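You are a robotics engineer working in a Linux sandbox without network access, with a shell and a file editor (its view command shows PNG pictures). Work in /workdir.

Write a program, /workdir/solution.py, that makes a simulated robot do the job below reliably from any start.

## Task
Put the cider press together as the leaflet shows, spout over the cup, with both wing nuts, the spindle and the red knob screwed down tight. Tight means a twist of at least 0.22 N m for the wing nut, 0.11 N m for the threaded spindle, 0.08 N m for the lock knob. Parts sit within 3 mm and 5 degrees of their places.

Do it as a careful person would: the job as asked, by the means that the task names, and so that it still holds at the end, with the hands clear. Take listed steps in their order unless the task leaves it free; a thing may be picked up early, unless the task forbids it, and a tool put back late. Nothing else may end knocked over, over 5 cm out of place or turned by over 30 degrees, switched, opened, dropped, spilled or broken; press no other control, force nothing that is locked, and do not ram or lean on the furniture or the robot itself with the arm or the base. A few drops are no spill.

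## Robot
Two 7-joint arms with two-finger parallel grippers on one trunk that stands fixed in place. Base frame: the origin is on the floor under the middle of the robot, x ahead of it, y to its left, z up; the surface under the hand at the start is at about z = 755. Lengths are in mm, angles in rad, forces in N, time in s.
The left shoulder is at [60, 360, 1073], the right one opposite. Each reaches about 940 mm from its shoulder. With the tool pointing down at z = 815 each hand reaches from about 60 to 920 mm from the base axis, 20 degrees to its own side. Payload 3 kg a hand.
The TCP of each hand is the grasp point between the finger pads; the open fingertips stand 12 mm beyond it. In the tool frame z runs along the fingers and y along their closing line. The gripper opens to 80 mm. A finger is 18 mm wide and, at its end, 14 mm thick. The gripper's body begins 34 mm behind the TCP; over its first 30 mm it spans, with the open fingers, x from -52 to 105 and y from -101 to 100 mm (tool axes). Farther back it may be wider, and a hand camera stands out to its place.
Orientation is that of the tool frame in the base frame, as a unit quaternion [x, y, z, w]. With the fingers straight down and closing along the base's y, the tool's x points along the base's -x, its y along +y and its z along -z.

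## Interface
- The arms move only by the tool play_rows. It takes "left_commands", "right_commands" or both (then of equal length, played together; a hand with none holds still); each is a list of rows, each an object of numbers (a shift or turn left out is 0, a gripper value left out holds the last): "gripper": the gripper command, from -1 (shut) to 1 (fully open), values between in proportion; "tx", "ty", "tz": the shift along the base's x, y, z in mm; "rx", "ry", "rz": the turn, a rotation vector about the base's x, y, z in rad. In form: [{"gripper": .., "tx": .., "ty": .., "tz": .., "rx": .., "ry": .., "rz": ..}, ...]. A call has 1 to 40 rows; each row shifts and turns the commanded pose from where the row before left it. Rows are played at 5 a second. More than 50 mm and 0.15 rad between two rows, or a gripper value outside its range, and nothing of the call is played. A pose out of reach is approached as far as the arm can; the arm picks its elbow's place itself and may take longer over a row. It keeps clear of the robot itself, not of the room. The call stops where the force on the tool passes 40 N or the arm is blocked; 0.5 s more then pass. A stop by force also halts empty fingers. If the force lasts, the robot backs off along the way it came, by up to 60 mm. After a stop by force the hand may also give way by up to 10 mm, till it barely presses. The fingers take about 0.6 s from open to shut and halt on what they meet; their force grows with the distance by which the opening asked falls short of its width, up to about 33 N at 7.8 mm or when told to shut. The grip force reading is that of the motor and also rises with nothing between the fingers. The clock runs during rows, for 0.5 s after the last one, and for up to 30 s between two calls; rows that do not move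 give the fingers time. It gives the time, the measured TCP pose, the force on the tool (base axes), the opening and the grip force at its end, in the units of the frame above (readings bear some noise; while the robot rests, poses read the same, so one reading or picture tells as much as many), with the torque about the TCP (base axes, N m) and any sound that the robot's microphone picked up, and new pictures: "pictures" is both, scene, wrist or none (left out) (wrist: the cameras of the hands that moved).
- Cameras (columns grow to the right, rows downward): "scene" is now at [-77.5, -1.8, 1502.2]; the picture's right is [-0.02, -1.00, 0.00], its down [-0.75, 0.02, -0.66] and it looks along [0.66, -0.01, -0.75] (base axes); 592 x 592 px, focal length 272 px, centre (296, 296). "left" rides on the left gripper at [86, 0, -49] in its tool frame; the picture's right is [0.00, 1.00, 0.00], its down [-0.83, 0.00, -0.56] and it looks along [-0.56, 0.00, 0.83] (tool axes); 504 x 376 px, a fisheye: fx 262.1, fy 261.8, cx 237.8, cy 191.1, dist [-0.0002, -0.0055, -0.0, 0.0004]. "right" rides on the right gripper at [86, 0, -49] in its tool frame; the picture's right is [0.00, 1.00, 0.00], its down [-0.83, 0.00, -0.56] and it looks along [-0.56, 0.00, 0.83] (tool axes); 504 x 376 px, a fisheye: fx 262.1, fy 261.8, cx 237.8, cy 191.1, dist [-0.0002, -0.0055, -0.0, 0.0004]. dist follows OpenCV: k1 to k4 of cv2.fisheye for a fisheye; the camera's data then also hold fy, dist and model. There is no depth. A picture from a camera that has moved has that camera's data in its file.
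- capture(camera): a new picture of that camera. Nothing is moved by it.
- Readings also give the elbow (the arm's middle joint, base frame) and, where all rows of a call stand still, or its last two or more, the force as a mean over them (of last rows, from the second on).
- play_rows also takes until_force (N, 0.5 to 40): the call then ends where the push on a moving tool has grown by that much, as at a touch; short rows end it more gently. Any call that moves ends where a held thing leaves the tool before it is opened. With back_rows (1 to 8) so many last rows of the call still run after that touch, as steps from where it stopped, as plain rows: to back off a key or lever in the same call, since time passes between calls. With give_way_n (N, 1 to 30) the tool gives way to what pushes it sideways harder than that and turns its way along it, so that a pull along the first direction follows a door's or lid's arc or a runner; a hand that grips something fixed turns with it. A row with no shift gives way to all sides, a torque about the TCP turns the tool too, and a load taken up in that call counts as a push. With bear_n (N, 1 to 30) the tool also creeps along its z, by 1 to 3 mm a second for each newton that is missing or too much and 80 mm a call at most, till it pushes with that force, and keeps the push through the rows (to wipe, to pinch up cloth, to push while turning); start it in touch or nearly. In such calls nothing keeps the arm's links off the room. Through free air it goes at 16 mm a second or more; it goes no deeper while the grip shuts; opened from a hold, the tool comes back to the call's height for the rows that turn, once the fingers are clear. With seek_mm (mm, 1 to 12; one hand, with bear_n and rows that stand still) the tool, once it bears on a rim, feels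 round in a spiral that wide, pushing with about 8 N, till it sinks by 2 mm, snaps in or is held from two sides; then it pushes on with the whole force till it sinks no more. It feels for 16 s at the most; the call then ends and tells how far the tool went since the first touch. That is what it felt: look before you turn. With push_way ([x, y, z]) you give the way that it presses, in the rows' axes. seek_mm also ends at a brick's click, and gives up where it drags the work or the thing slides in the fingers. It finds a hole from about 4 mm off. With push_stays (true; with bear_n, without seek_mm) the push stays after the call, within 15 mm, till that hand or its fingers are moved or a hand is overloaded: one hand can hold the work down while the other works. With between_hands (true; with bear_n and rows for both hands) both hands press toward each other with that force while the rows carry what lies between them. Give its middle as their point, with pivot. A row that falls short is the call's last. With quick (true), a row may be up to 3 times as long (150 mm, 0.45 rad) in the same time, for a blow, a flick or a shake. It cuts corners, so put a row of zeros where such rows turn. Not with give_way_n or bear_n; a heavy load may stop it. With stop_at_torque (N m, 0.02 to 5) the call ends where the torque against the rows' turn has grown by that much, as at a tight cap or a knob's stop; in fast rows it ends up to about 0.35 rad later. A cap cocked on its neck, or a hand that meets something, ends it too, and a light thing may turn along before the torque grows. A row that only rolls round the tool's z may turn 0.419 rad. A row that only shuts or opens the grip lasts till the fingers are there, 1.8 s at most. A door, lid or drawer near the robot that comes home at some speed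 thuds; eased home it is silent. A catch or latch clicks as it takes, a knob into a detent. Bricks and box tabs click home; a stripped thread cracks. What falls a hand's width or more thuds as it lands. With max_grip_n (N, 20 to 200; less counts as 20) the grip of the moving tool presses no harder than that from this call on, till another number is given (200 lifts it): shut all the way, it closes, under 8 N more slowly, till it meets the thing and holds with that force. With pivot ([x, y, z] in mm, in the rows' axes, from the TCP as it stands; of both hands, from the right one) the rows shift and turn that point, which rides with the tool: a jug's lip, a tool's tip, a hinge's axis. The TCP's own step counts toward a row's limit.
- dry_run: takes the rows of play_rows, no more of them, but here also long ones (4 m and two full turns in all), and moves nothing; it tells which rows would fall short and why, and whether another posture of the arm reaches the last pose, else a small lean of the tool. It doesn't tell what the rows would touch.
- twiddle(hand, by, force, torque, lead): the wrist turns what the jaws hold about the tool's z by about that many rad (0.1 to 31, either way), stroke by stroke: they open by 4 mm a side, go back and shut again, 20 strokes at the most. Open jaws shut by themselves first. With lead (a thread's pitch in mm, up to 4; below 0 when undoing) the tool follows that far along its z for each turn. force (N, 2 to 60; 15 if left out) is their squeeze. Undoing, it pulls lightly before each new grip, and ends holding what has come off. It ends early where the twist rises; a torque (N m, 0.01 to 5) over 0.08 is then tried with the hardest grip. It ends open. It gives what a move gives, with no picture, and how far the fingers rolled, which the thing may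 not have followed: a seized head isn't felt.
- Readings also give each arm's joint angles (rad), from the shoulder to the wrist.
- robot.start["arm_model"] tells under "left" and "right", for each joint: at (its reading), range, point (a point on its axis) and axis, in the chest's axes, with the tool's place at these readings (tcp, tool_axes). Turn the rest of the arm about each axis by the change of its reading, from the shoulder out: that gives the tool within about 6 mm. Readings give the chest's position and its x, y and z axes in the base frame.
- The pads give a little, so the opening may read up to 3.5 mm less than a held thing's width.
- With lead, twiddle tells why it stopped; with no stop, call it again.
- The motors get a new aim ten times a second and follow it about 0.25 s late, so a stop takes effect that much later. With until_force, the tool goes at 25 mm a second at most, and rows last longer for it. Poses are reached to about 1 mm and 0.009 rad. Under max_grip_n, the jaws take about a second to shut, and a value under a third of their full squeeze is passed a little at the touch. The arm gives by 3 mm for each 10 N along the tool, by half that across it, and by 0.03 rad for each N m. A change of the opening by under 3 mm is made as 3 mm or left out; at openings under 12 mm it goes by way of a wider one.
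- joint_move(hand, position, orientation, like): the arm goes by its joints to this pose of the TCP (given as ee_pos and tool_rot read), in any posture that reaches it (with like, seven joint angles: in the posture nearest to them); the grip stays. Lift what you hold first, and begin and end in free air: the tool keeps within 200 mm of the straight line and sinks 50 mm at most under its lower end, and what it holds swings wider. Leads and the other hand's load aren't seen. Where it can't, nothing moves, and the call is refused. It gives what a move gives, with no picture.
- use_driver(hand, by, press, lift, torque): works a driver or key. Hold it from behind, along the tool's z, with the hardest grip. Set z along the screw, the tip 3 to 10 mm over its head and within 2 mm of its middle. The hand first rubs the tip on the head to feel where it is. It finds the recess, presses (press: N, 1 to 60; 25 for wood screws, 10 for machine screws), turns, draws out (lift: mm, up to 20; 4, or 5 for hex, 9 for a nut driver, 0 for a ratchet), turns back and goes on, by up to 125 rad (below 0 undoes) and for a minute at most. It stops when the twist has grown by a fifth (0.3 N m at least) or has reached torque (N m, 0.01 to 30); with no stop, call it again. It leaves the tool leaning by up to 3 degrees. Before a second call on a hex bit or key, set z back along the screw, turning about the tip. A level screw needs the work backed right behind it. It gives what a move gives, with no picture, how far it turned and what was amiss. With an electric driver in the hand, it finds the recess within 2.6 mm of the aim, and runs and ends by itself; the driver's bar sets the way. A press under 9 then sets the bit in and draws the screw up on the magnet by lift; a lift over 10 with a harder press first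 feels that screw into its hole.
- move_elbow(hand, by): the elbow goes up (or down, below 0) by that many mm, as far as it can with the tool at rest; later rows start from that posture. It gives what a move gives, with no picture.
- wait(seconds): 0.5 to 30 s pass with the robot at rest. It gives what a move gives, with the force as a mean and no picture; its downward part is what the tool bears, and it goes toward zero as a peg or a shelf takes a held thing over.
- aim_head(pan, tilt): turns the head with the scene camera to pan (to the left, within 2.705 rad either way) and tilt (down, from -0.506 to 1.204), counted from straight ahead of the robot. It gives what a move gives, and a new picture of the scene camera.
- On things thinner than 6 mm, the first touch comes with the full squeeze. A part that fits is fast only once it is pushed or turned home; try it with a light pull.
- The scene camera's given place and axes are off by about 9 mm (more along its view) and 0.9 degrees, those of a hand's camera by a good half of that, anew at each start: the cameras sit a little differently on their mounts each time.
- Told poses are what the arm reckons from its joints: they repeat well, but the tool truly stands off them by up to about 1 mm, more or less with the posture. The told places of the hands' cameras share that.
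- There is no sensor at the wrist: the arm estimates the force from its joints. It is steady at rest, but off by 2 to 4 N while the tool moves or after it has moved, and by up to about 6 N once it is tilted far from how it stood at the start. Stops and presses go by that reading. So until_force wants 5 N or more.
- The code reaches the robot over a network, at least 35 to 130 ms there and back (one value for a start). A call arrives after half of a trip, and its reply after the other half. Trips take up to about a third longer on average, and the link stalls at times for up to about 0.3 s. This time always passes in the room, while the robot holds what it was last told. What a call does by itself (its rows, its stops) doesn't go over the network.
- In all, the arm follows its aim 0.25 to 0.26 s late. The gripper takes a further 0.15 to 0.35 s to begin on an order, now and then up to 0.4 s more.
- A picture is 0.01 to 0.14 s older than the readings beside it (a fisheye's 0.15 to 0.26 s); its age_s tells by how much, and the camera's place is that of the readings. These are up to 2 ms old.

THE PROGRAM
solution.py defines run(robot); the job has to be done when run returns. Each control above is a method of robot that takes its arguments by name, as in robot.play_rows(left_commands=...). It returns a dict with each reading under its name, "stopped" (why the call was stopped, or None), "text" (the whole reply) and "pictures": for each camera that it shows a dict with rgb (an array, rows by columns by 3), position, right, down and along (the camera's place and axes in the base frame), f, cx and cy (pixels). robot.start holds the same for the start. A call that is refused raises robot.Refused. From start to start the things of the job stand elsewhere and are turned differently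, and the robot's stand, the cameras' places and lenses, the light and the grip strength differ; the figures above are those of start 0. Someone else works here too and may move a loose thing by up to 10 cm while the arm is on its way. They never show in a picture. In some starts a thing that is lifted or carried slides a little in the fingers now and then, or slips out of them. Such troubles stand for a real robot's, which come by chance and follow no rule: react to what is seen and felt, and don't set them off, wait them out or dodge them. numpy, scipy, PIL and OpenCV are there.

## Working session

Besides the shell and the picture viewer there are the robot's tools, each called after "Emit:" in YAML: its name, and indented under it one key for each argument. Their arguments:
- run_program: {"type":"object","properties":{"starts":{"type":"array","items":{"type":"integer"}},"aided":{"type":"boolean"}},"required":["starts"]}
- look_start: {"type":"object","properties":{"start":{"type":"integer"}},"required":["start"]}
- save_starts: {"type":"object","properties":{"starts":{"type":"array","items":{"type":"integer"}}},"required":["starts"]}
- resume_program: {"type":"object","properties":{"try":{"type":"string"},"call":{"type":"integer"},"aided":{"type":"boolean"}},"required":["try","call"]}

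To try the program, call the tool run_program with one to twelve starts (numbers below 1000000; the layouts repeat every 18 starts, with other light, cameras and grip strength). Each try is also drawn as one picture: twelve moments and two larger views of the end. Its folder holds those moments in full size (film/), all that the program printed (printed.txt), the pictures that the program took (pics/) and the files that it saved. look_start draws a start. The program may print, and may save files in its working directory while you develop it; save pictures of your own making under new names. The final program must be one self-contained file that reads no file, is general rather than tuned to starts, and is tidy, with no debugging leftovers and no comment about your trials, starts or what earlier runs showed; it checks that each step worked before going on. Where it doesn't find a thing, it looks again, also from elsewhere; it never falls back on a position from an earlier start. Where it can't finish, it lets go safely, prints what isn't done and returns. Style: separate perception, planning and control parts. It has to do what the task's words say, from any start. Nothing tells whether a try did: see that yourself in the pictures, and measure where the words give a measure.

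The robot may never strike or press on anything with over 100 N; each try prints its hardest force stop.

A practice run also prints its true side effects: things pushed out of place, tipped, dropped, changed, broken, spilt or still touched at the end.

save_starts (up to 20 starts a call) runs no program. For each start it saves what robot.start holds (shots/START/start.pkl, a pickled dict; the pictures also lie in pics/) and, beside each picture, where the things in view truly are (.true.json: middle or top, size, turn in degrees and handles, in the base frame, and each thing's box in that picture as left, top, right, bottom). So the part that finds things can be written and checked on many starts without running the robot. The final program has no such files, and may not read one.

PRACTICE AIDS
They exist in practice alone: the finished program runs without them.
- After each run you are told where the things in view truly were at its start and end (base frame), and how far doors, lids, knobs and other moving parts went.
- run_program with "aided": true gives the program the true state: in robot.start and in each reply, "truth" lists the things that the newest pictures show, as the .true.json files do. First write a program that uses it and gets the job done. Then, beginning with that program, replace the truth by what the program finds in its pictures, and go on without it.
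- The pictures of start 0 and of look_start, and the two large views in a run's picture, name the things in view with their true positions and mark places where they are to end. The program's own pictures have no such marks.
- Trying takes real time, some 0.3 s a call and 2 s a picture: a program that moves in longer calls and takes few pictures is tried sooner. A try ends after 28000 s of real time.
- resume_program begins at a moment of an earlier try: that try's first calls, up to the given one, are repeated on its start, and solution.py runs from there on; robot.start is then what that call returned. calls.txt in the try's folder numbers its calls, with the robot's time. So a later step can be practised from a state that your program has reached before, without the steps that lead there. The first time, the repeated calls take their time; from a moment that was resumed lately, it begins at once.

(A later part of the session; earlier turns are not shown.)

```bash
cd /workdir; wc -l src/*.py; cat dev/build.sh; cat dev/log.py
```

```text
   190 src/a_geometry.py
   196 src/b_models.py
    58 src/c0_colour.py
   233 src/c1_fit.py
    42 src/c2_board.py
   347 src/c3_search.py
   287 src/d1_arm.py
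   373 src/d2_grasp.py
   158 src/e1_hand.py
   224 src/e2_bench.py
   278 src/e3_fitter.py
    87 src/f_job.py
  2473 total
#!/bin/sh
cd /workdir; cat src/*.py "$@" > solution.py; python3 -m py_compile solution.py


# ---------------- dev logging
import pickle, time, traceback, copy
np.set_printoptions(precision=1,suppress=True,linewidth=200)
_L=open('log.txt','w'); _S=dict(n=0,pic=0,t=0.0,truth={},link=None,bench=None); _SEEN=[]
def _log(*a): print(f"{_S['t']:6.1f}",*a,file=_L,flush=True)
_call=Link.call
def _logged(self,control,**a):
    _S['n']+=1; _S['link']=self
    _S.setdefault('t0',time.time()); _S.setdefault('n0',_S['n'])
    if time.time()-_S['t0']>globals().get('REAL',3300) or _S['n']-_S['n0']>1600: raise RuntimeError('watchdog')
    try: r=_call(self,control,**a)
    except Setback as e: _log(f"  #{_S['n']} REFUSED {control} {e}"); _S['n']-=1; raise
    R=self.readings; _S['t']=R['time_s']
    if r.get('truth'): _S['truth']=r['truth']
    if control=='capture': return r
    if control!='wait':
        skip=('_ee_pos','_tool_rot','_wrist','_opening','_finger','_joint angles','_elbow','chest','head pan','time_s','joints allow')
        extra=[l for l in r['text'].split('\n') if l.strip() and not any(s in l.split(':')[0] for s in skip)]
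        h=a.get('hand') or ('left' if 'left_commands' in a else 'right')
        o={k:v for k,v in a.items() if k in('until_force','seek_mm','stop_at_torque','bear_n','give_way_n')}
        rows=a.get(h+'_commands') or []; tot=np.array([sum(x.get(k,0) for x in rows) for k in('tx','ty','tz')]); rot=np.array([sum(x.get(k,0) for x in rows) for k in('rx','ry','rz')])/DEG
        _log(f"  #{_S['n']} {control[:4]} {h[0]}",*([tot] if tot.any() else []),*(['R',rot] if abs(rot).max()>.5 else []),*o,f"-> {np.array(R[h+'_ee_pos'])} F{np.array(R[h+'_wrist_force'])} Tz{R[h+'_wrist_torque'][2]} o{R[h+'_opening']} q7={R[h+'_joint angles'][6]:.2f}",*[e[:150] for e in extra])
    return r
Link.call=_logged
_look=Hand.look
def _look2(self):
    p=_look(self); p.n=_S['pic']; _S['pic']+=1; d=self.link.readings['pictures'][self.side]
    pickle.dump(dict(pic=d,side=self.side,opening=p.opening,truth=_S['truth'],call=_S['n'],t=_S['t']),open(f'snap_{p.n:03d}.pkl','wb')); return p
Hand.look=_look2
_TN={'cup':'juice cup','beam':'cross beam','frame':'press frame'}
def _err(name,pose):
    k=kind_of(name); c=carry(pose,SHAPES[k].middle); ts=[t for t in _S['truth'] or [] if _TN.get(k,k) in t['name']]
    if not ts: return ''
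    t=min(ts,key=lambda t:norm(t['centre']-c)); return f"err{c-t['centre']} tilt{t['tilt']}"
def _wrap(fn,label,parse):
    def w(*a,**k):
        t0=time.process_time(); name,pics,things=parse(a); before=dict(things); m=fn(*a,**k)
        _SEEN.append(dict(label=label,name=name,pics=[p.n for p in pics],pose=m and m.pose,things=before,mounts=[(p.mount.error,p.mount.white) for p in pics],t=_S['t'],args=[x for x in a if isinstance(x,(np.ndarray,tuple))],members=list(_S['bench'].press)))
        pickle.dump(_SEEN,open('seen.pkl','wb'))
        _log(f"[{len(_SEEN)-1}] {label} {name} p{[p.n for p in pics]}",'NONE' if m is None else f"{carry(m.pose,shape_of(name).middle)} y{yaw_of(m.pose)/DEG:.1f} t{tilt_of(m.pose)/DEG:.1f} c{m.colour:.1f} e{m.edges:.2f} s{m.seen:.1f} {_err(name,m.pose)}",f'{time.process_time()-t0:.1f}s')
        return m
    return w
find_part=_wrap(find_part,'find',lambda a:a[:3]); track=_wrap(track,'track',lambda a:a[:3])
track_press=_wrap(track_press,'press',lambda a:('frame',a[0],a[1])); find_held=_wrap(find_held,'held',lambda a:(a[0],[a[1]],a[2]))
_cg=choose_grasp
def choose_grasp(name,things,stances,failed):
    t0=time.process_time(); c=_cg(name,things,stances,failed)
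    _log('GRASP',name,c and f"{c[0].side} seat={c[2]} cost{c[1].cost:.1f} {np.round(c[1].style,1)} w{c[1].width:.1f} o{c[1].opening:.1f} out{np.round(c[1].way_out).tolist()}",f'{time.process_time()-t0:.1f}s')
    pickle.dump((name,dict(things),{s.side:s.posture for s in stances}),open(f"plan_{name.replace(' ','')}.pkl",'wb')); return c
def _step(cls,name):
    fn=getattr(cls,name)
    def w(self,*a,**k):
        arg=[x if isinstance(x,str) else (x.load.name if x.load else x.side) for x in a if isinstance(x,(str,Hand))]
        if name in('fetch','seat','screw','lay_down','draw_frame','recover'):
            b=self.bench; pickle.dump(dict(things=dict(b.things),press=list(b.press),hands={s:(h.mount.error,h.mount.white,h.offset,h.load and dict(h.load.__dict__)) for s,h in b.hands.items()}),open(f"state_{_S['n']:04d}.pkl",'wb'))
        _log('==',name,*arg,f"(call {_S['n']})")
        try: r=fn(self,*a,**k)
        except Setback as e:
            if not hasattr(e,'told'): e.told=1; _log('SETBACK',e)
            raise
        if name in('misfit',): _log('   misfit %.1f mm %.1f deg'%(r[0],r[1]/DEG))
        if name=='aim': _log('   aim',(r-a[0].pose)[:3,3],rotation_between(a[0].pose,r)/DEG,'held',a[0].load.held[:3,3],a[0].load.held[:3,2]*100)
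        return r
    setattr(cls,name,w)
for _n in('drag','fetch','seat','screw','lay_down','draw_frame','recover','aim','insert','wind'): _step(Fitter,_n)
for _n in('survey','misfit'): _step(Scout,_n)
_binit=Bench.__init__
def _binit2(self,robot): _binit(self,robot); _S['bench']=self
Bench.__init__=_binit2
_run=run
def run(robot):
    t0=time.time()
    try: _run(robot)
    except Exception: print(traceback.format_exc()[-900:]); _log(traceback.format_exc())
    print('sim %.0f real %.0f cpu %.0f'%(_S['t'],time.time()-t0,time.process_time()))
_said={}
_print=print
def print(*a,**k):
    if 'file' not in k and a and str(a[0]).startswith('Setback'):
        _said[a[0]]=_said.get(a[0],0)+1
        if _said[a[0]]>1: return
        a=(f"{_S['t']:.0f} "+a[0][9:90],)
    _print(*a,**k)
```

```bash
cd /workdir; cat src/e3_fitter.py src/f_job.py
```

```text
# ======================================================================================
# Control: taking, seating and screwing the parts
# ======================================================================================

NUT_TWIST, SLIP_TWIST = 0.55, 0.12  # in N m, as the arm reads them


class Fitter:
    """The handwork. Each step checks its result and raises a Setback if that is not as it should be."""

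    def __init__(self, bench, scout):
        self.bench, self.scout, self.things = bench, scout, bench.things
        self.failed = []  # tool poses at which the part in question could not be taken

    def approach(self, hand, name, plan):
        """Takes the fingers near a part for a grasp or a drag, following it by sight; gives the pose to go on to."""
        things = self.things
        aim = inverse(things[name]) @ plan.tool
        hand.grip(plan.opening)
        self.failed.append(plan.tool)
        self.bench.go(hand, plan.posture)
        for back in (30, 0):
            match = track(name, [hand.look()], things, (3, 3, 0.5, 0.01, 0.01, 0.04))
            ensure(match.credible and norm(match.pose[:3, 3] - things[name][:3, 3]) < 8, f"the {name} has moved")
            things[name] = match.pose
            if back:
                unhindered(hand.line(things[name] @ aim @ shift(0, 0, -back), 120))
        return things[name] @ aim

    def close_on(self, hand, name, grasp):
        """Shuts the fingers on a part; gives its pose in the hand."""
        goal = self.approach(hand, name, grasp)
        grazing = self.bench.room(hand).tip_gap(grasp.tool, grasp.opening) < 1.5
        touched = hand.line(moved(goal, -2.5 * grazing * Z), until_force=7)
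        ensure(norm(hand.pose[:3, 3] - goal[:3, 3]) < 3.5, f"the fingers met something on the way to the {name}")
        if touched and grazing:
            hand.slide(0.7 * Z)
        if hand.grip(0):  # a part that is wedged against the ground needs room to turn between the pads
            hand.slide(1.5 * Z)
            unhindered(hand.grip(0))
        ensure(-4.5 < hand.opening - grasp.width < 4 and hand.opening > 1.5, f"the fingers missed the {name}")
        short = (inverse(hand.pose) @ goal)[:3, 3]
        return moved(grasp.held, short * (1, 0, 1))

    def fetch(self, name):
        bench = self.bench
        self.scout.locate(name)
        if (np.array(off_seat(name, self.things)) < (2.5, 5 * DEG)).all():
            return self.note_seated(name)
        choice = choose_grasp(name, self.things, bench.stances(name), self.failed)
        if choice is None:
            return self.drag(name)
        stance, grasp, for_seat = choice
        hand = bench.hands[stance.side]
        held = self.close_on(hand, name, grasp)
        hand.load = Load(name, held, hand.opening, grasp.opening, for_seat, self.things.pop(name))
        for step in grasp.way_out:
            unhindered(hand.slide(step, 100))
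        self.scout.measure_load(hand)
        self.failed.clear()

    def drag(self, name):
        """Draws a part out of a corner in which it cannot be grasped."""
        self.failed.clear()
        drags = [(plan_drag(stance, name, self.things[name]), stance.side) for stance in self.bench.stances(name)]
        drag, side = min(drags, key=lambda option: option[0].cost if option[0] else np.inf)
        ensure(drag, f"the {name} cannot be grasped as it lies")
        hand = self.bench.hands[side]
        goal = self.approach(hand, name, drag)
        unhindered(hand.line(moved(goal, 3 * Z), until_force=7))
        ensure(hand.slide(-18 * Z, until_force=6), f"the finger missed the {name}")
        hand.slide(-2 * Z)
        stopped = hand.slide(drag.way, 25)
        self.things[name] = moved(self.things[name], (hand.pose - goal)[:3, 3] * (1, 1, 0))
        hand.slide(7 * Z)
        unhindered(hand.slide(-APPROACH * hand.pose[:3, 2], 120) or stopped)

    def let_go(self, hand):
        load, hand.load = hand.load, None
        self.things[load.name] = hand.pose @ load.held
        hand.grip(load.opening)
        unhindered(hand.slide(-RETREAT * hand.pose[:3, 2], 120))

    def lay_down(self, hand):
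        """Puts the held part on a free spot of the board."""
        bench, load = self.bench, hand.load
        room, shoulders = bench.room(hand), [each.arm.shoulder for each in bench.hands.values()]
        attitudes = load.lay, DOWN @ load.held, hand.pose @ load.held
        spots = (resting_poses(room, load.name, attitude, self.things["board"], shoulders, count)
                 for count in (6, 40) for attitude in attitudes)
        settings = (best_setting(room, poses, load.held, load.opening, HOVER, hand.posture) for poses in spots)
        setting = next(filter(None, settings), None)
        ensure(setting, f"there is nowhere to put the {load.name} down")
        bench.go(hand, setting.posture)
        ensure(still_held(hand), f"the {load.name} has slipped out")
        hand.line(moved(setting.part @ inverse(load.held), -10 * Z), until_force=6)
        self.let_go(hand)

    def peek(self, hand):
        """Measures the press from beside it, for a part that hides it when it is held right over it."""
        here, seat = hand.pose, seat_of(hand.load.name, self.things)
        sides = [moved(here, by * here[:3, 1]) for by in (110, -110)]
        sides = [side for side in sides if hand.arm.follow(hand.posture, side) is not None]
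        ensure(sides, f"the seat of the {hand.load.name} cannot be looked at")
        unhindered(hand.line(min(sides, key=lambda side: norm(side[:3, 3] - hand.arm.shoulder))))
        self.scout.measure_press([self.scout.measure_load(hand)], seat[:3, 3])
        unhindered(hand.line(here))

    def aim(self, hand):
        """Measures the held part and its seat in one picture; gives the tool pose that brings them together."""
        name, things = hand.load.name, self.things
        seat, picture = SEATS[name], self.scout.measure_load(hand)
        if not seat.hidden:
            self.scout.measure_press([picture], seat_of(name, things)[:3, 3])
            match = track(seat.host, [picture], things, (0.7, 0.7, 0.05, 0.001, 0.001, 0.004))
            if match.edges > 0.3:
                things[seat.host] = match.pose
        return seating_tool(hand.pose, hand.load.held, seat_of(name, things), seat.period)

    def hover(self, hand):
        """Brings the held part right over its seat; gives the tool pose that seats it."""
        bench, load = self.bench, hand.load
        lead_in = SEATS[load.name].lead_in
        for _ in range(3):
            setting = best_setting(bench.room(hand), seat_poses(load.name, self.things), load.held, load.opening,
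                                   lead_in + HOVER, hand.posture)
            load.for_seat = setting is not None
            ensure(setting, f"the {load.name} cannot be seated as it is held")
            bench.go(hand, setting.posture)
            if SEATS[load.name].hidden:
                self.peek(hand)
            goal = self.aim(hand)
            if norm((goal - hand.pose)[:2, 3]) < 10 and norm(rotation_between(hand.pose, goal)) < 10 * DEG:
                break
        else:
            raise Setback(f"the {load.name} does not lie still in the hand")
        for height in (10, 6, 4):
            unhindered(hand.line(moved(goal, (lead_in + height) * Z), 60))
            goal = self.aim(hand)
            if norm((goal - hand.pose)[:2, 3]) < 0.5 and norm(rotation_between(hand.pose, goal)) < 1 * DEG:
                break
        else:
            unhindered(hand.line(moved(goal, (lead_in + 2.5) * Z), 60))
        return goal

    def insert(self, hand, goal):
        """Lowers the held part till it rests or leaves the fingers, feeling for the way in if it is held up."""
        name = hand.load.name

        def held_up():
            return still_held(hand) and hand.pose[2, 3] - goal[2, 3] > (4.5 if SEATS[name].pitch else 2.5)

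        def lower():
            hand.slide((goal[2, 3] - 5 - hand.pose[2, 3]) * Z, until_force=6)

        lower()
        for _ in range(2):
            if held_up():
                hand.rows([np.zeros(6)] * 2, bear_n=8, seek_mm=4, push_way=[0, 0, -1])
            if held_up():
                lower()
        ensure(not held_up(), f"the {name} does not go in")

    def seat(self, hand):
        name = hand.load.name
        hand.load.tries += 1
        self.insert(hand, self.hover(hand))
        self.let_go(hand)
        self.things[name] = on_seat(name, self.things)
        ensure(self.scout.is_seated(name, hand), f"the {name} is not in its place")
        self.note_seated(name)

    def note_seated(self, name):
        self.things[name] = on_seat(name, self.things, SEATS[name].pitch == 0)
        self.bench.press.append(name)

    def screw(self, name):
        bench, things, turning = self.bench, self.things, TURNINGS[kind_of(name)]
        plans = [(*turning_posture(hand.arm, name, things[name]), hand) for hand in bench.hands.values()]
        posture, cost, hand = min(plans, key=lambda plan: plan[1] + plan[2].parked)
        ensure(np.isfinite(cost), f"the {name} is out of reach for screwing")
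        hand.grip(turning.opening)
        bench.go(hand, posture)
        for _ in range(2):
            self.scout.measure_press([hand.look()], things[name][:3, 3])
            over = carry(things[name], (0, 0, turning.height + HOVER))
            unhindered(hand.line(pose_of((aligning(hand.pose[:3, 2], -Z) @ hand.pose)[:3, :3], over), 60))
        unhindered(hand.roll(hand.stroke_left))
        idle = hand.twist
        across = (yaw_of(things[name]) - yaw_of(hand.pose)) % np.pi
        unhindered(hand.roll(-(across if kind_of(name) == "nut" else turning.stroke)))
        ensure(not hand.slide(-HOVER * Z, until_force=8), f"the fingers met something on the way to the {name}")
        if kind_of(name) == "nut":
            self.tighten_winged(hand, name, idle)
        else:
            self.tighten_round(hand, name)
        hand.grip(turning.opening)
        things[name] = on_seat(name, things) @ shift(0, 0, -SEATS[name].travel)
        unhindered(hand.slide(45 * Z, 120))
        ensure(self.scout.is_seated(name, hand, SEATS[name].travel), f"the {name} is not all the way down")

    def strokes(self, hand, name, count):
        """Turns a part clockwise; gives after each stroke, with the fingers still shut, whether torque stopped it."""
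        seat, turning = SEATS[name], TURNINGS[kind_of(name)]
        rest = np.clip((self.things[name] - seat_of(name, self.things))[2, 3] + seat.travel, 0, seat.travel)
        for k in range(count):
            if k:
                hand.grip(turning.opening)
                unhindered(hand.roll(hand.stroke_left - turning.stroke))
            unhindered(hand.grip(0))
            ensure(hand.opening > turning.width - 5, f"the fingers missed the {name}")
            sink = min(seat.pitch * hand.stroke_left / (2 * np.pi), rest)
            rest -= sink
            yield bool(hand.roll(hand.stroke_left, sink, stop_at_torque=0.6))

    def tighten_winged(self, hand, name, idle):
        """Screws a nut on till its twist rises, then draws it tight in small steps."""
        twists = [idle]
        for stopped in self.strokes(hand, name, strokes_needed(name) + 6):
            free = np.median(twists)
            for _ in range(int((hand.stroke_left + 0.6) / (4 * DEG)) if stopped or hand.twist > free + 0.2 else 0):
                if hand.twist < free + NUT_TWIST:
                    unhindered(hand.roll(4 * DEG))
            if hand.twist >= free + NUT_TWIST:
                self.things[name] = shift(*self.things[name][:3, 3]) @ turn(Z, yaw_of(hand.pose) + 0.8)
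                return
            twists.append(hand.twist)
        raise Setback(f"the {name} does not draw tight")

    def tighten_round(self, hand, name):
        """Screws a round part down its whole thread, and on till the pads have twice been felt to slip on it."""
        needed, slips = strokes_needed(name), 0
        for k, stopped in enumerate(self.strokes(hand, name, needed + 9), 1):
            if k >= needed:
                loaded = hand.twist
                hand.grip(TURNINGS[kind_of(name)].opening)
                slips += stopped or loaded - hand.twist > SLIP_TWIST
            if slips == 2:
                return
        raise Setback(f"the {name} does not draw tight")

    def draw_frame(self, place):
        """Draws the frame toward a place by its lip; gives whether it was there already."""
        bench, things = self.bench, self.things
        pull = (place - things["frame"][:3, 3]) * (1, 1, 0)
        if norm(pull) < 7:
            return True
        for stance in bench.stances("frame"):
            grasp = best_grasp(stance, proper_grasps(stance.room, "frame", things["frame"]), [[pull]], lambda _: 0)
            if grasp:
                hand = bench.hands[stance.side]
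                held = self.close_on(hand, "frame", grasp)
                stopped = hand.slide(pull, 25)
                things["frame"] = righted(hand.pose @ held, GRIPS["frame"].contact)
                hand.grip(grasp.opening)
                unhindered(hand.slide(-APPROACH * hand.pose[:3, 2], 120) or stopped)
                self.scout.measure_press([hand.look()], things["frame"][:3, 3])
                return False
        raise Setback("the frame cannot be grasped")

    def recover(self):
        """Brings the hands into free air after a setback, and notes a part that has slipped out."""
        for hand in self.bench.hands.values():
            if hand.load and not still_held(hand):
                load, hand.load = hand.load, None
                self.things[load.name] = hand.pose @ load.held
                self.things[load.name][2, 3] = self.things["board"][2, 3] + 10
            if hand.parked:
                continue
            if not hand.load:
                hand.grip(min(hand.opening + 14, WIDE_OPEN) if hand.reading("finger_force") > 8 else hand.opening)
            room = self.bench.room(hand)
            for _ in range(5):
                if room.gap(hand.posture, hand.opening, hand.load and hand.load.body) > 15:
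                    break
                hand.slide(22 * (Z if hand.load else -hand.pose[:3, 2]), 100)


# ======================================================================================
# The job
# ======================================================================================

TIME_LIMIT = 3000.0


def persist(fitter, step, tries, until=TIME_LIMIT):
    """Calls a step till it returns True, recovering from setbacks; gives whether it did so in its tries and time."""
    bench = fitter.bench
    for hand in bench.hands.values():
        hand.arm.shunned.clear()
    for _ in range(tries):
        if bench.link.readings["time_s"] > until:
            break
        try:
            if step():
                return True
        except Setback as setback:
            print(f"Setback: {setback}.")
            with suppress(Setback):
                fitter.recover()
    return False


def clear_away(fitter, name, pull):
    """Does what comes next to get a part out of the frame's way; gives whether it is out of it."""
    if fitter.bench.holder:
        fitter.lay_down(fitter.bench.holder)
    elif name in fitter.things and in_the_way(name, fitter.things, pull):
        fitter.fetch(name)
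    else:
        return True
    return False


def bring_within_reach(fitter):
    """Draws the frame nearer if no arm could screw over its middle."""
    pull = pull_needed([hand.arm for hand in fitter.bench.hands.values()], fitter.things)
    if pull.any():
        place = fitter.things["frame"][:3, 3] + pull
        for name in ("nut 1", "nut 2", "knob", "cup", "strainer", "disc"):
            persist(fitter, partial(clear_away, fitter, name, pull), 8)
        persist(fitter, partial(fitter.draw_frame, place), 3)


def advance(fitter, name):
    """Does what comes next for a part; gives whether the part is done with."""
    bench, hand = fitter.bench, fitter.bench.holder
    if bench.press_lost:
        fitter.scout.find_press()
    if name in bench.press:
        if SEATS[name].pitch:
            fitter.screw(name)
        return True
    if hand is None:
        fitter.fetch(name)
    elif hand.load.name == name and hand.load.for_seat and hand.load.tries < 3:
        fitter.seat(hand)
    else:
        fitter.lay_down(hand)
    return False


def stand_back(fitter):
    """Puts down what is still held and takes the hands away from the work."""
    bench = fitter.bench
    if bench.holder:
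        fitter.lay_down(bench.holder)
    for hand in bench.hands.values():
        bench.park(hand)
    return True


def run(robot):
    bench = Bench(robot)
    scout = Scout(bench)
    fitter = Fitter(bench, scout)
    undone = list(SEATS)
    if persist(fitter, lambda: scout.survey() or True, 3):
        bring_within_reach(fitter)
        while undone and persist(fitter, partial(advance, fitter, undone[0]), 24):
            undone.pop(0)
        persist(fitter, partial(stand_back, fitter), 4, np.inf)
    print(f"Not done: {', '.join(undone)}." if undone else "The press is put together.")
```

```bash
cd /workdir; cat src/d2_grasp.py
```

```text
# ======================================================================================
# Planning: grasps, and where and how a held part is set down
# ======================================================================================

APPROACH, HOVER, RETREAT = 70.0, 24.0, 55.0
TIGHT_PLAY = 5.5


@dataclass
class Grasp:
    """A way to take a part; grasps with the same `style` hold it alike."""
    tool: np.ndarray
    held: np.ndarray  # the part's pose in the tool frame once the fingers have shut
    width: float
    opening: float
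    cost: float
    style: tuple
    posture: np.ndarray = None  # at the beginning of the approach
    way_out: list = None


@dataclass
class Setting:
    """A way to set a held part down."""
    part: np.ndarray
    posture: np.ndarray  # while the part hovers over its place
    cost: float


@dataclass
class Stance:
    """One arm as it stands, with its room when a part is in it and when that is gone."""
    side: str
    posture: np.ndarray
    room: Room
    emptied: Room


def pinched(shape, in_tool, opening, depth=11.5):
    """The points of a shape that lie between the pads, in the tool frame."""
    points = carry(in_tool, shape.cloud)
    x, y, z = points.T
    return points[(abs(x) < 9) & (abs(y) < opening / 2) & (z > -6) & (z < depth)]


def width_of(points):
    return np.ptp(points[:, 1]) if len(points) else 0.0


def crowding(room, tools, opening):
    """The cost of the room that is left round the fingers and round the hand, at the worst of these poses."""
    cost = 0
    for tool in tools:
        fingers, hand = room.hand_gaps(tool, opening)
        if fingers < 1.0 or hand < 4 or room.tip_gap(tool, opening) < 0:
            return np.inf
        cost = max(cost, 5 / fingers + 20 / hand)
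    return cost


def off_the_floor(room, tool, opening):
    return moved(tool, max(0.3 - room.tip_gap(tool, opening), 0) * Z)


def proper_grasps(room, name, pose, slants=(0,)):
    """The grasps that the part's grip allows as it lies; a slant (in degrees) tips the closing axis."""
    grip, shape, up = GRIPS[kind_of(name)], shape_of(name), pose[2, :3]
    level = wrapped(np.arctan2(up[1], up[0]) + np.pi / 2 - np.arctan2(grip.closing[1], grip.closing[0]), np.pi)
    level = np.clip(level, -grip.give * DEG, grip.give * DEG) if norm(up[:2]) > 0.1 else 0.0
    leans, opening = range(-grip.most_lean, grip.most_lean + 1, 10), grip.width + grip.play
    for spin, lean, flip, slant in itertools.product(grip.spins, leans, (0, 1), slants):
        pads = pose @ turn(Z, spin * DEG + level) @ tool_pose(grip.contact, -Z, grip.closing)
        pads = pads @ turn(Y, lean * DEG) @ turn(Z, flip * np.pi)
        tool = pads @ turn(X, slant * DEG) @ shift(0, 0, -grip.inset)
        if abs(pads[2, 1]) > 0.2 or tool[2, 2] > -0.55:
            continue
        raised = off_the_floor(room, tool, grip.width + TIGHT_PLAY)
        rise = raised[2, 3] - tool[2, 3]
        held = inverse(moved(pads, rise * Z) @ shift(0, 0, -grip.inset)) @ pose
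        firm, edge, beyond = (width_of(pinched(shape, held, opening, depth)) for depth in (9, 11.5, 14))
        if abs(edge - grip.width) < 3.5 and beyond - edge < 0.8 and rise < 6:
            cost = 3 * (edge - firm > 1.5) + 0.3 * rise + 6 * abs(tool[2, 1]) + 3 * (1 + tool[2, 2])
            style = (lean, flip, spin if kind_of(name) == "pan" else 0)
            yield Grasp(raised, held, edge, opening, cost + 0.8 * abs(lean) / grip.most_lean, style)


def slanted_grasps(room, name, pose):
    return proper_grasps(room, name, pose, (10, -10, 18, -18))


def any_grasps(room, name, pose):
    """Pinches from above that can carry a part in whatever attitude it lies."""
    shape = shape_of(name)
    cloud = carry(pose, shape.points)
    along = pose[:3, 2] if abs(pose[2, 2]) < 0.9 else pose[:3, 0]
    yaws = np.arctan2(along[1], along[0]) + np.arange(36) * 10 * DEG
    aside = np.array([0, 0.15, -0.15, 0.4, -0.4, 0.65, -0.65, 0.9, -0.9]) * shape.radius
    for yaw, offset, lean, slant in itertools.product(yaws, aside, (0, 15, -15, 30, -30, 45, -45), (0, 12, -12)):
        middle = cloud.mean(0) + offset * heading(yaw)
        heights = cloud[abs((cloud - middle) @ heading(yaw)) < 9, 2]
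        if not len(heights):
            continue
        tool = shift(*middle[:2], max(heights.mean(), heights.max() - 28)) @ turn(Z, yaw) @ DOWN
        tool = tool @ turn(X, slant * DEG) @ turn(Y, lean * DEG) @ shift(0, 0, -4)
        points = pinched(shape, inverse(tool) @ pose, 4 * shape.radius)
        width = width_of(points)
        if not 2 < width < WIDE_OPEN - TIGHT_PLAY or not steady(points):
            continue
        opening = min(width + 11, WIDE_OPEN)
        tool = off_the_floor(room, tool @ shift(0, points[:, 1].min() + width / 2), width + TIGHT_PLAY)
        held = inverse(tool) @ pose
        points = pinched(shape, held, opening, 10)
        if abs(width_of(points) - width) < 1.5 and steady(points):
            narrowest = min(width_of(pinched(shape, shift(*by) @ held, opening, 10)) for by in (4 * X, -4 * X, 1.5 * Z))
            cost = 0.15 * abs(offset) + 0.04 * abs(lean) + 0.15 * abs(slant) + 0.1 * abs(width - 12)
            if narrowest > max(width - 0.8, 2):
                yield Grasp(tool, held, width, opening, cost, (yaw, offset, lean, slant))


def steady(points):
    """Whether pads that shut on these points rest on them: turning the points a little would not narrow the grip."""
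    x, y, z = points.T
    turned = [np.ptp(y + 0.12 * way) for way in (x, -x)] + [np.ptp(y + 0.12 * way) + 0.9 for way in (z, -z)]
    return min(turned) > np.ptp(y) - 0.1


def rubbing(room, points, way):
    """How much a part's points come near other things while it makes a series of shifts."""
    starts = np.cumsum([np.zeros(3), *way], axis=0)
    passed = [start + share * step for start, step in zip(starts, way)
              for share in np.linspace(0, 1, int(norm(step) / 4) + 1)]
    gaps = room.tree.query(np.concatenate([points[::3] + by for by in passed]), distance_upper_bound=3)[0]
    return (gaps < 2.2).sum() / len(points[::3])


def ways_out(room, name, pose):
    """Shifts that take a part from its place into free air, those that rub least on other things first."""
    points = carry(pose, shape_of(name).cloud)
    lift = np.clip(room.floor + 85 - points[:, 2].min(), 55, 90)
    ways = [[lift * Z], [lift * pose[:3, 2] * np.sign(pose[2, 2]), 20 * Z]][:1 + (abs(pose[2, 2]) > 0.8)]
    ways += [[8 * Z, length * heading(yaw), lift * Z] for length in (20, 50) for yaw in np.arange(12) * 30 * DEG]
    return sorted(ways, key=lambda way: rubbing(room, points, way) + 0.001 * norm(way).sum() + 0.03 * len(way))[:4]


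def clear_way_out(room, posture, tool, opening, ways):
    """The first of the ways along which the arm can go from a grasp; or None."""
    for way in ways:
        q, pose = posture, tool
        for step in way:
            passed = [moved(pose, share * step) for share in (0.3, 0.6, 1)]
            pose = passed[-1]
            q = room.arm.follow(q, pose) if np.isfinite(crowding(room, passed, opening)) else None
            if q is None or room.arm_gap(q) < 10:
                break
        else:
            return way
    return None


def best_grasp(stance, grasps, ways, onward_cost, bound=np.inf):
    """The cheapest grasp under `bound`, counting what it costs to go on with it; or None."""
    room, arm = stance.room, stance.room.arm
    grasps = [g for g in grasps if any(np.isfinite(crowding(room, [g.tool], opening))
                                       for opening in (g.opening, g.width + TIGHT_PLAY))]
    postures, strains = arm.postures([grasp.tool @ shift(0, 0, -APPROACH) for grasp in grasps], stance.posture)
    costs = strains + [grasp.cost for grasp in grasps]
    best, onward = None, {}
    for k in np.argsort(costs):
        grasp = grasps[k]
        if costs[k] + onward.get(grasp.style, 0) + 1.0 >= bound:
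            continue
        passed = [grasp.tool @ shift(0, 0, -back) for back in (0, 9, 20, 45, APPROACH)]
        cost, opening = min((costs[k] + cramp + crowding(room, passed, opening), opening)
                            for opening, cramp in ((grasp.opening, 0), (grasp.width + TIGHT_PLAY, 0.7)))
        down = arm.follow(postures[k], grasp.tool) if cost < bound else None
        if down is None or min(room.arm_gap(postures[k]), room.arm_gap(down)) < 10:
            continue
        way = clear_way_out(stance.emptied, down, grasp.tool, grasp.width, ways)
        if way is None:
            continue
        if grasp.style not in onward:
            onward[grasp.style] = onward_cost(grasp)
        cost += onward[grasp.style] + 0.5 * arm.strain(down) + 3 * (way is not ways[0])
        if cost < bound:
            best, bound = replace(grasp, opening=opening, cost=cost, posture=postures[k], way_out=way), cost
    return best


def seat_of(name, things):
    """The pose in which a part is let go, before any thread draws it down."""
    seat = SEATS[name]
    return things[seat.host] @ shift(*seat.place) @ shift(0, 0, seat.travel)


def seat_poses(name, things):
    return [seat_of(name, things) @ turn(Z, yaw) for yaw in np.arange(0, 6.28, SEATS[name].period or 15 * DEG)]


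def best_setting(room, poses, in_tool, opening, rise, posture=None):
    """The cheapest way to lower a held part into one of the poses from `rise` above it; or None."""
    arm = room.arm
    tools = [off_the_floor(room, pose @ inverse(in_tool), opening) for pose in poses]
    postures, costs = arm.postures([moved(tool, rise * Z) for tool in tools], posture)
    costs += [4 * max(-tool[2, 0], 0) for tool in tools]  # a low camera sees little of the place
    costs += [0.5 * (tool @ in_tool - pose)[2, 3] for tool, pose in zip(tools, poses)]  # the part would fall this far
    best = None
    for k in np.argsort(costs):
        tool, bound = tools[k], best.cost if best else np.inf
        if costs[k] + 0.5 >= bound:
            break
        passed = [moved(tool, up * Z) for up in (0, rise / 2, rise)] + [tool @ shift(0, 0, -RETREAT)]
        cost = costs[k] + crowding(room, passed, opening)
        down = arm.follow(postures[k], tool) if cost < bound else None
        away = None if down is None else arm.follow(down, passed[-1])
        if away is not None and min(room.arm_gap(q) for q in (postures[k], down, away)) > 10:
            best = Setting(poses[k], postures[k], cost)
    return best


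def resting_poses(room, name, pose, board, shoulders, count=6):
    """Poses, on free spots of the board that both arms reach well, for a part in its present attitude."""
    shape = shape_of(name)
    spots = carry(board, [(x, y, 0) for x in range(-100, 101, 20) for y in range(-360, 361, 20)])
    free = cKDTree(room.cloud[:, :2]).query(spots[:, :2])[0] - shape.radius
    stretch = np.max([norm(spots - shoulder) for shoulder in shoulders], axis=0)
    poses = []
    for spot in spots[np.argsort(0.1 * stretch - np.minimum(free, 45) + 100 * (free < 8))[:count]]:
        for yaw in np.arange(8) * 45 * DEG:
            turned = turn(Z, yaw) @ pose
            foot = np.r_[carry(turned, shape.middle)[:2], carry(turned, shape.hull)[:, 2].min()]
            poses.append(moved(turned, spot - foot))
    return poses


def seating_tool(tool, held, seat, period):
    """The tool pose that puts a held part on its seat, turning it as little as may be."""
    part = tool @ held
    yaw = yaw_of(inverse(seat) @ aligning(part[:3, 2], seat[:3, 2]) @ part)
    return seat @ turn(Z, yaw - wrapped(yaw, period) if period else yaw) @ inverse(held)


def untried(grasps, failed):
    """The grasps that are unlike all of the tool poses that have failed."""
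    return [grasp for grasp in grasps if not any(
        norm((grasp.tool - tool)[:3, 3]) < 5 and abs(grasp.tool[:3, 1] @ tool[:3, 1]) > np.cos(8 * DEG)
        and angle_between(grasp.tool[:3, 2], tool[:3, 2]) < 15 * DEG for tool in failed)]


def choose_grasp(name, things, stances, failed):
    """The best stance and grasp for a part, and whether that will seat it or only shift it to a free spot."""
    pose, shoulders = things[name], [stance.room.arm.shoulder for stance in stances]
    ways = ways_out(stances[0].emptied, name, pose)
    seats = seat_poses(name, things), SEATS[name].lead_in + HOVER
    spots = resting_poses(stances[0].emptied, name, pose, things["board"], shoulders), HOVER
    for grasps_of, places in ((proper_grasps, seats), (slanted_grasps, seats), (proper_grasps, spots),
                              (any_grasps, spots)):
        best = None
        for stance in stances:
            def onward_cost(grasp):
                setting = best_setting(stance.emptied, places[0], grasp.held, grasp.opening, places[1])
                return setting.cost if setting else np.inf

            grasps = untried(grasps_of(stance.room, name, pose), failed)
            grasp = best_grasp(stance, grasps, ways, onward_cost, best[1].cost if best else np.inf)
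            best = (stance, grasp, places is seats) if grasp else best
        if best:
            return best
    return None


@dataclass
class Drag:
    """A way to draw a low part out of a corner, with a fingertip on its top."""
    tool: np.ndarray
    opening: float
    way: np.ndarray
    posture: np.ndarray  # at the beginning of the approach
    cost: float


def drag_ways(room, points):
    """Level shifts that take a part's points away from tall things, with their costs, cheapest first."""
    tall = cKDTree(room.cloud[room.cloud[:, 2] > room.floor + 45, :2])
    ways = np.array([length * heading(yaw) for length in (20, 35, 55) for yaw in np.arange(24) * 15 * DEG])
    here, there = (np.minimum(tall.query((points.mean(0) + by)[..., :2])[0], 70) for by in (0, ways))
    costs = 0.3 * (here - there) + [20 * rubbing(room, points, [way]) + 5 * (room.floor_gap(points + way).min() < -2)
                                    for way in ways]
    return [(ways[k], costs[k]) for k in np.argsort(costs) if there[k] > here + 5]


def touching_poses(room, point):
    """Poses of the open hand that put a fingertip on a point, with their costs."""
    tips = box_outlines(hand_boxes(WIDE_OPEN)[:2])
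    for yaw, lean, slant in itertools.product(range(0, 360, 10), range(-42, 43, 7), (8, 16, 24, 32, 39)):
        for side in (1, -1):
            tool = turn(Z, yaw * DEG) @ DOWN @ turn(X, side * slant * DEG) @ turn(Y, lean * DEG)
            corners = carry(tool, tips)
            tool = moved(tool, point - corners[corners[:, 2] < corners[:, 2].min() + 0.1].mean(0))
            cost = 8 * (1 + tool[2, 2]) + crowding(room, [tool], WIDE_OPEN)
            if np.isfinite(cost):
                yield tool, cost


def plan_drag(stance, name, pose):
    """The cheapest drag for a part that no grasp can reach; or None."""
    room, arm, points = stance.emptied, stance.room.arm, carry(pose, shape_of(name).cloud)
    touches = list(touching_poses(room, points[points[:, 2] > points[:, 2].max() - 0.7].mean(0)))
    postures, costs = arm.postures([tool @ shift(0, 0, -APPROACH) for tool, _ in touches], stance.posture)
    costs += [cost for _, cost in touches]
    best, ways = None, drag_ways(room, points)
    for k in np.argsort(costs)[:min(np.isfinite(costs).sum(), 150)]:
        tool = touches[k][0]
        down, back = arm.follow(postures[k], tool), -APPROACH * tool[:3, 2]
        if down is None or not clear_way_out(room, down, tool, WIDE_OPEN, [[0.1 * Z, back]]):
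            continue
        for way, way_cost in ways:
            if best and costs[k] + way_cost >= best.cost:
                break
            if clear_way_out(room, down, tool, WIDE_OPEN, [[way, 5 * Z, back]]):
                best = Drag(tool, WIDE_OPEN, way, postures[k], costs[k] + way_cost)
    return best


def turning_posture(arm, name, pose, margin=0.0):
    """The posture over a part that is to be screwed, late in a stroke, and its cost; `margin` adds reach."""
    place = carry(pose, (0, 0, TURNINGS[kind_of(name)].height + HOVER))
    place += margin * unit((place - arm.shoulder) * (1, 1, 0))
    postures, costs = arm.postures([shift(*place) @ turn(Z, yaw) @ DOWN for yaw in np.arange(4) * 90 * DEG])
    return np.r_[postures[costs.argmin(), :6], arm.stroke_end - 0.8 * arm.clockwise], costs.min()


def strokes_needed(name):
    """How many strokes take a part down its thread."""
    return int(np.ceil(2 * np.pi * SEATS[name].travel / SEATS[name].pitch / (0.95 * TURNINGS[kind_of(name)].stroke)))


def pull_needed(arms, things):
    """The shift of the frame that lets an arm screw over its middle with the hand upright."""
    frame = things["frame"]
    arm = min(arms, key=lambda arm: norm(arm.shoulder - frame[:3, 3]))
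    knob = frame @ shift(0, 0, SHOULDER_Z + SEATS["knob"].place[2] + SEATS["knob"].travel)
    if np.isfinite(turning_posture(arm, "knob", knob, 4)[1]):
        return np.zeros(3)
    toward = unit((arm.shoulder - frame[:3, 3]) * (1, 1, 0))
    enough = (by for by in range(10, 46, 5) if np.isfinite(turning_posture(arm, "knob", knob, 20 - by)[1]))
    return next(enough, 46) * toward


def in_the_way(name, things, pull):
    """Whether a loose part would be pushed or hemmed in by the frame if that were drawn nearer."""
    frames = [moved(things["frame"], share * pull) for share in (0, 0.5, 1)]
    posts = np.concatenate([carry(frame, [(0, -POST_Y, 0), (0, POST_Y, 0)]) for frame in frames])
    foot = cKDTree(np.concatenate([carry(frame, SHAPES["frame"].cloud)[:, :2] for frame in frames[1:]]))
    points = carry(things[name], shape_of(name).cloud)
    return norm((posts - points.mean(0))[:, :2]).min() < 65 or foot.query(points[:, :2])[0].min() < 2


def off_seat(name, things, depth=0.0):
    """How far a part is from sitting `depth` down its thread, in mm and in rad."""
    off = inverse(seat_of(name, things) @ shift(0, 0, -depth)) @ things[name]
    middle, period = shape_of(name).middle * Z, SEATS[name].period
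    return norm(carry(off, middle) - middle), max(tilt_of(off), abs(wrapped(yaw_of(off), period)) if period else 0)


def on_seat(name, things, loose=False):
    """A part's pose squared to its seat; a `loose` one keeps its sideways offset."""
    seat, period = seat_of(name, things), SEATS[name].period
    off = inverse(seat) @ things[name]
    yaw = yaw_of(righted(off))
    aside = carry(off, shape_of(name).middle * Z) * (loose, loose, 0)
    return seat @ shift(*aside) @ turn(Z, yaw - wrapped(yaw, period) if period else yaw)
```

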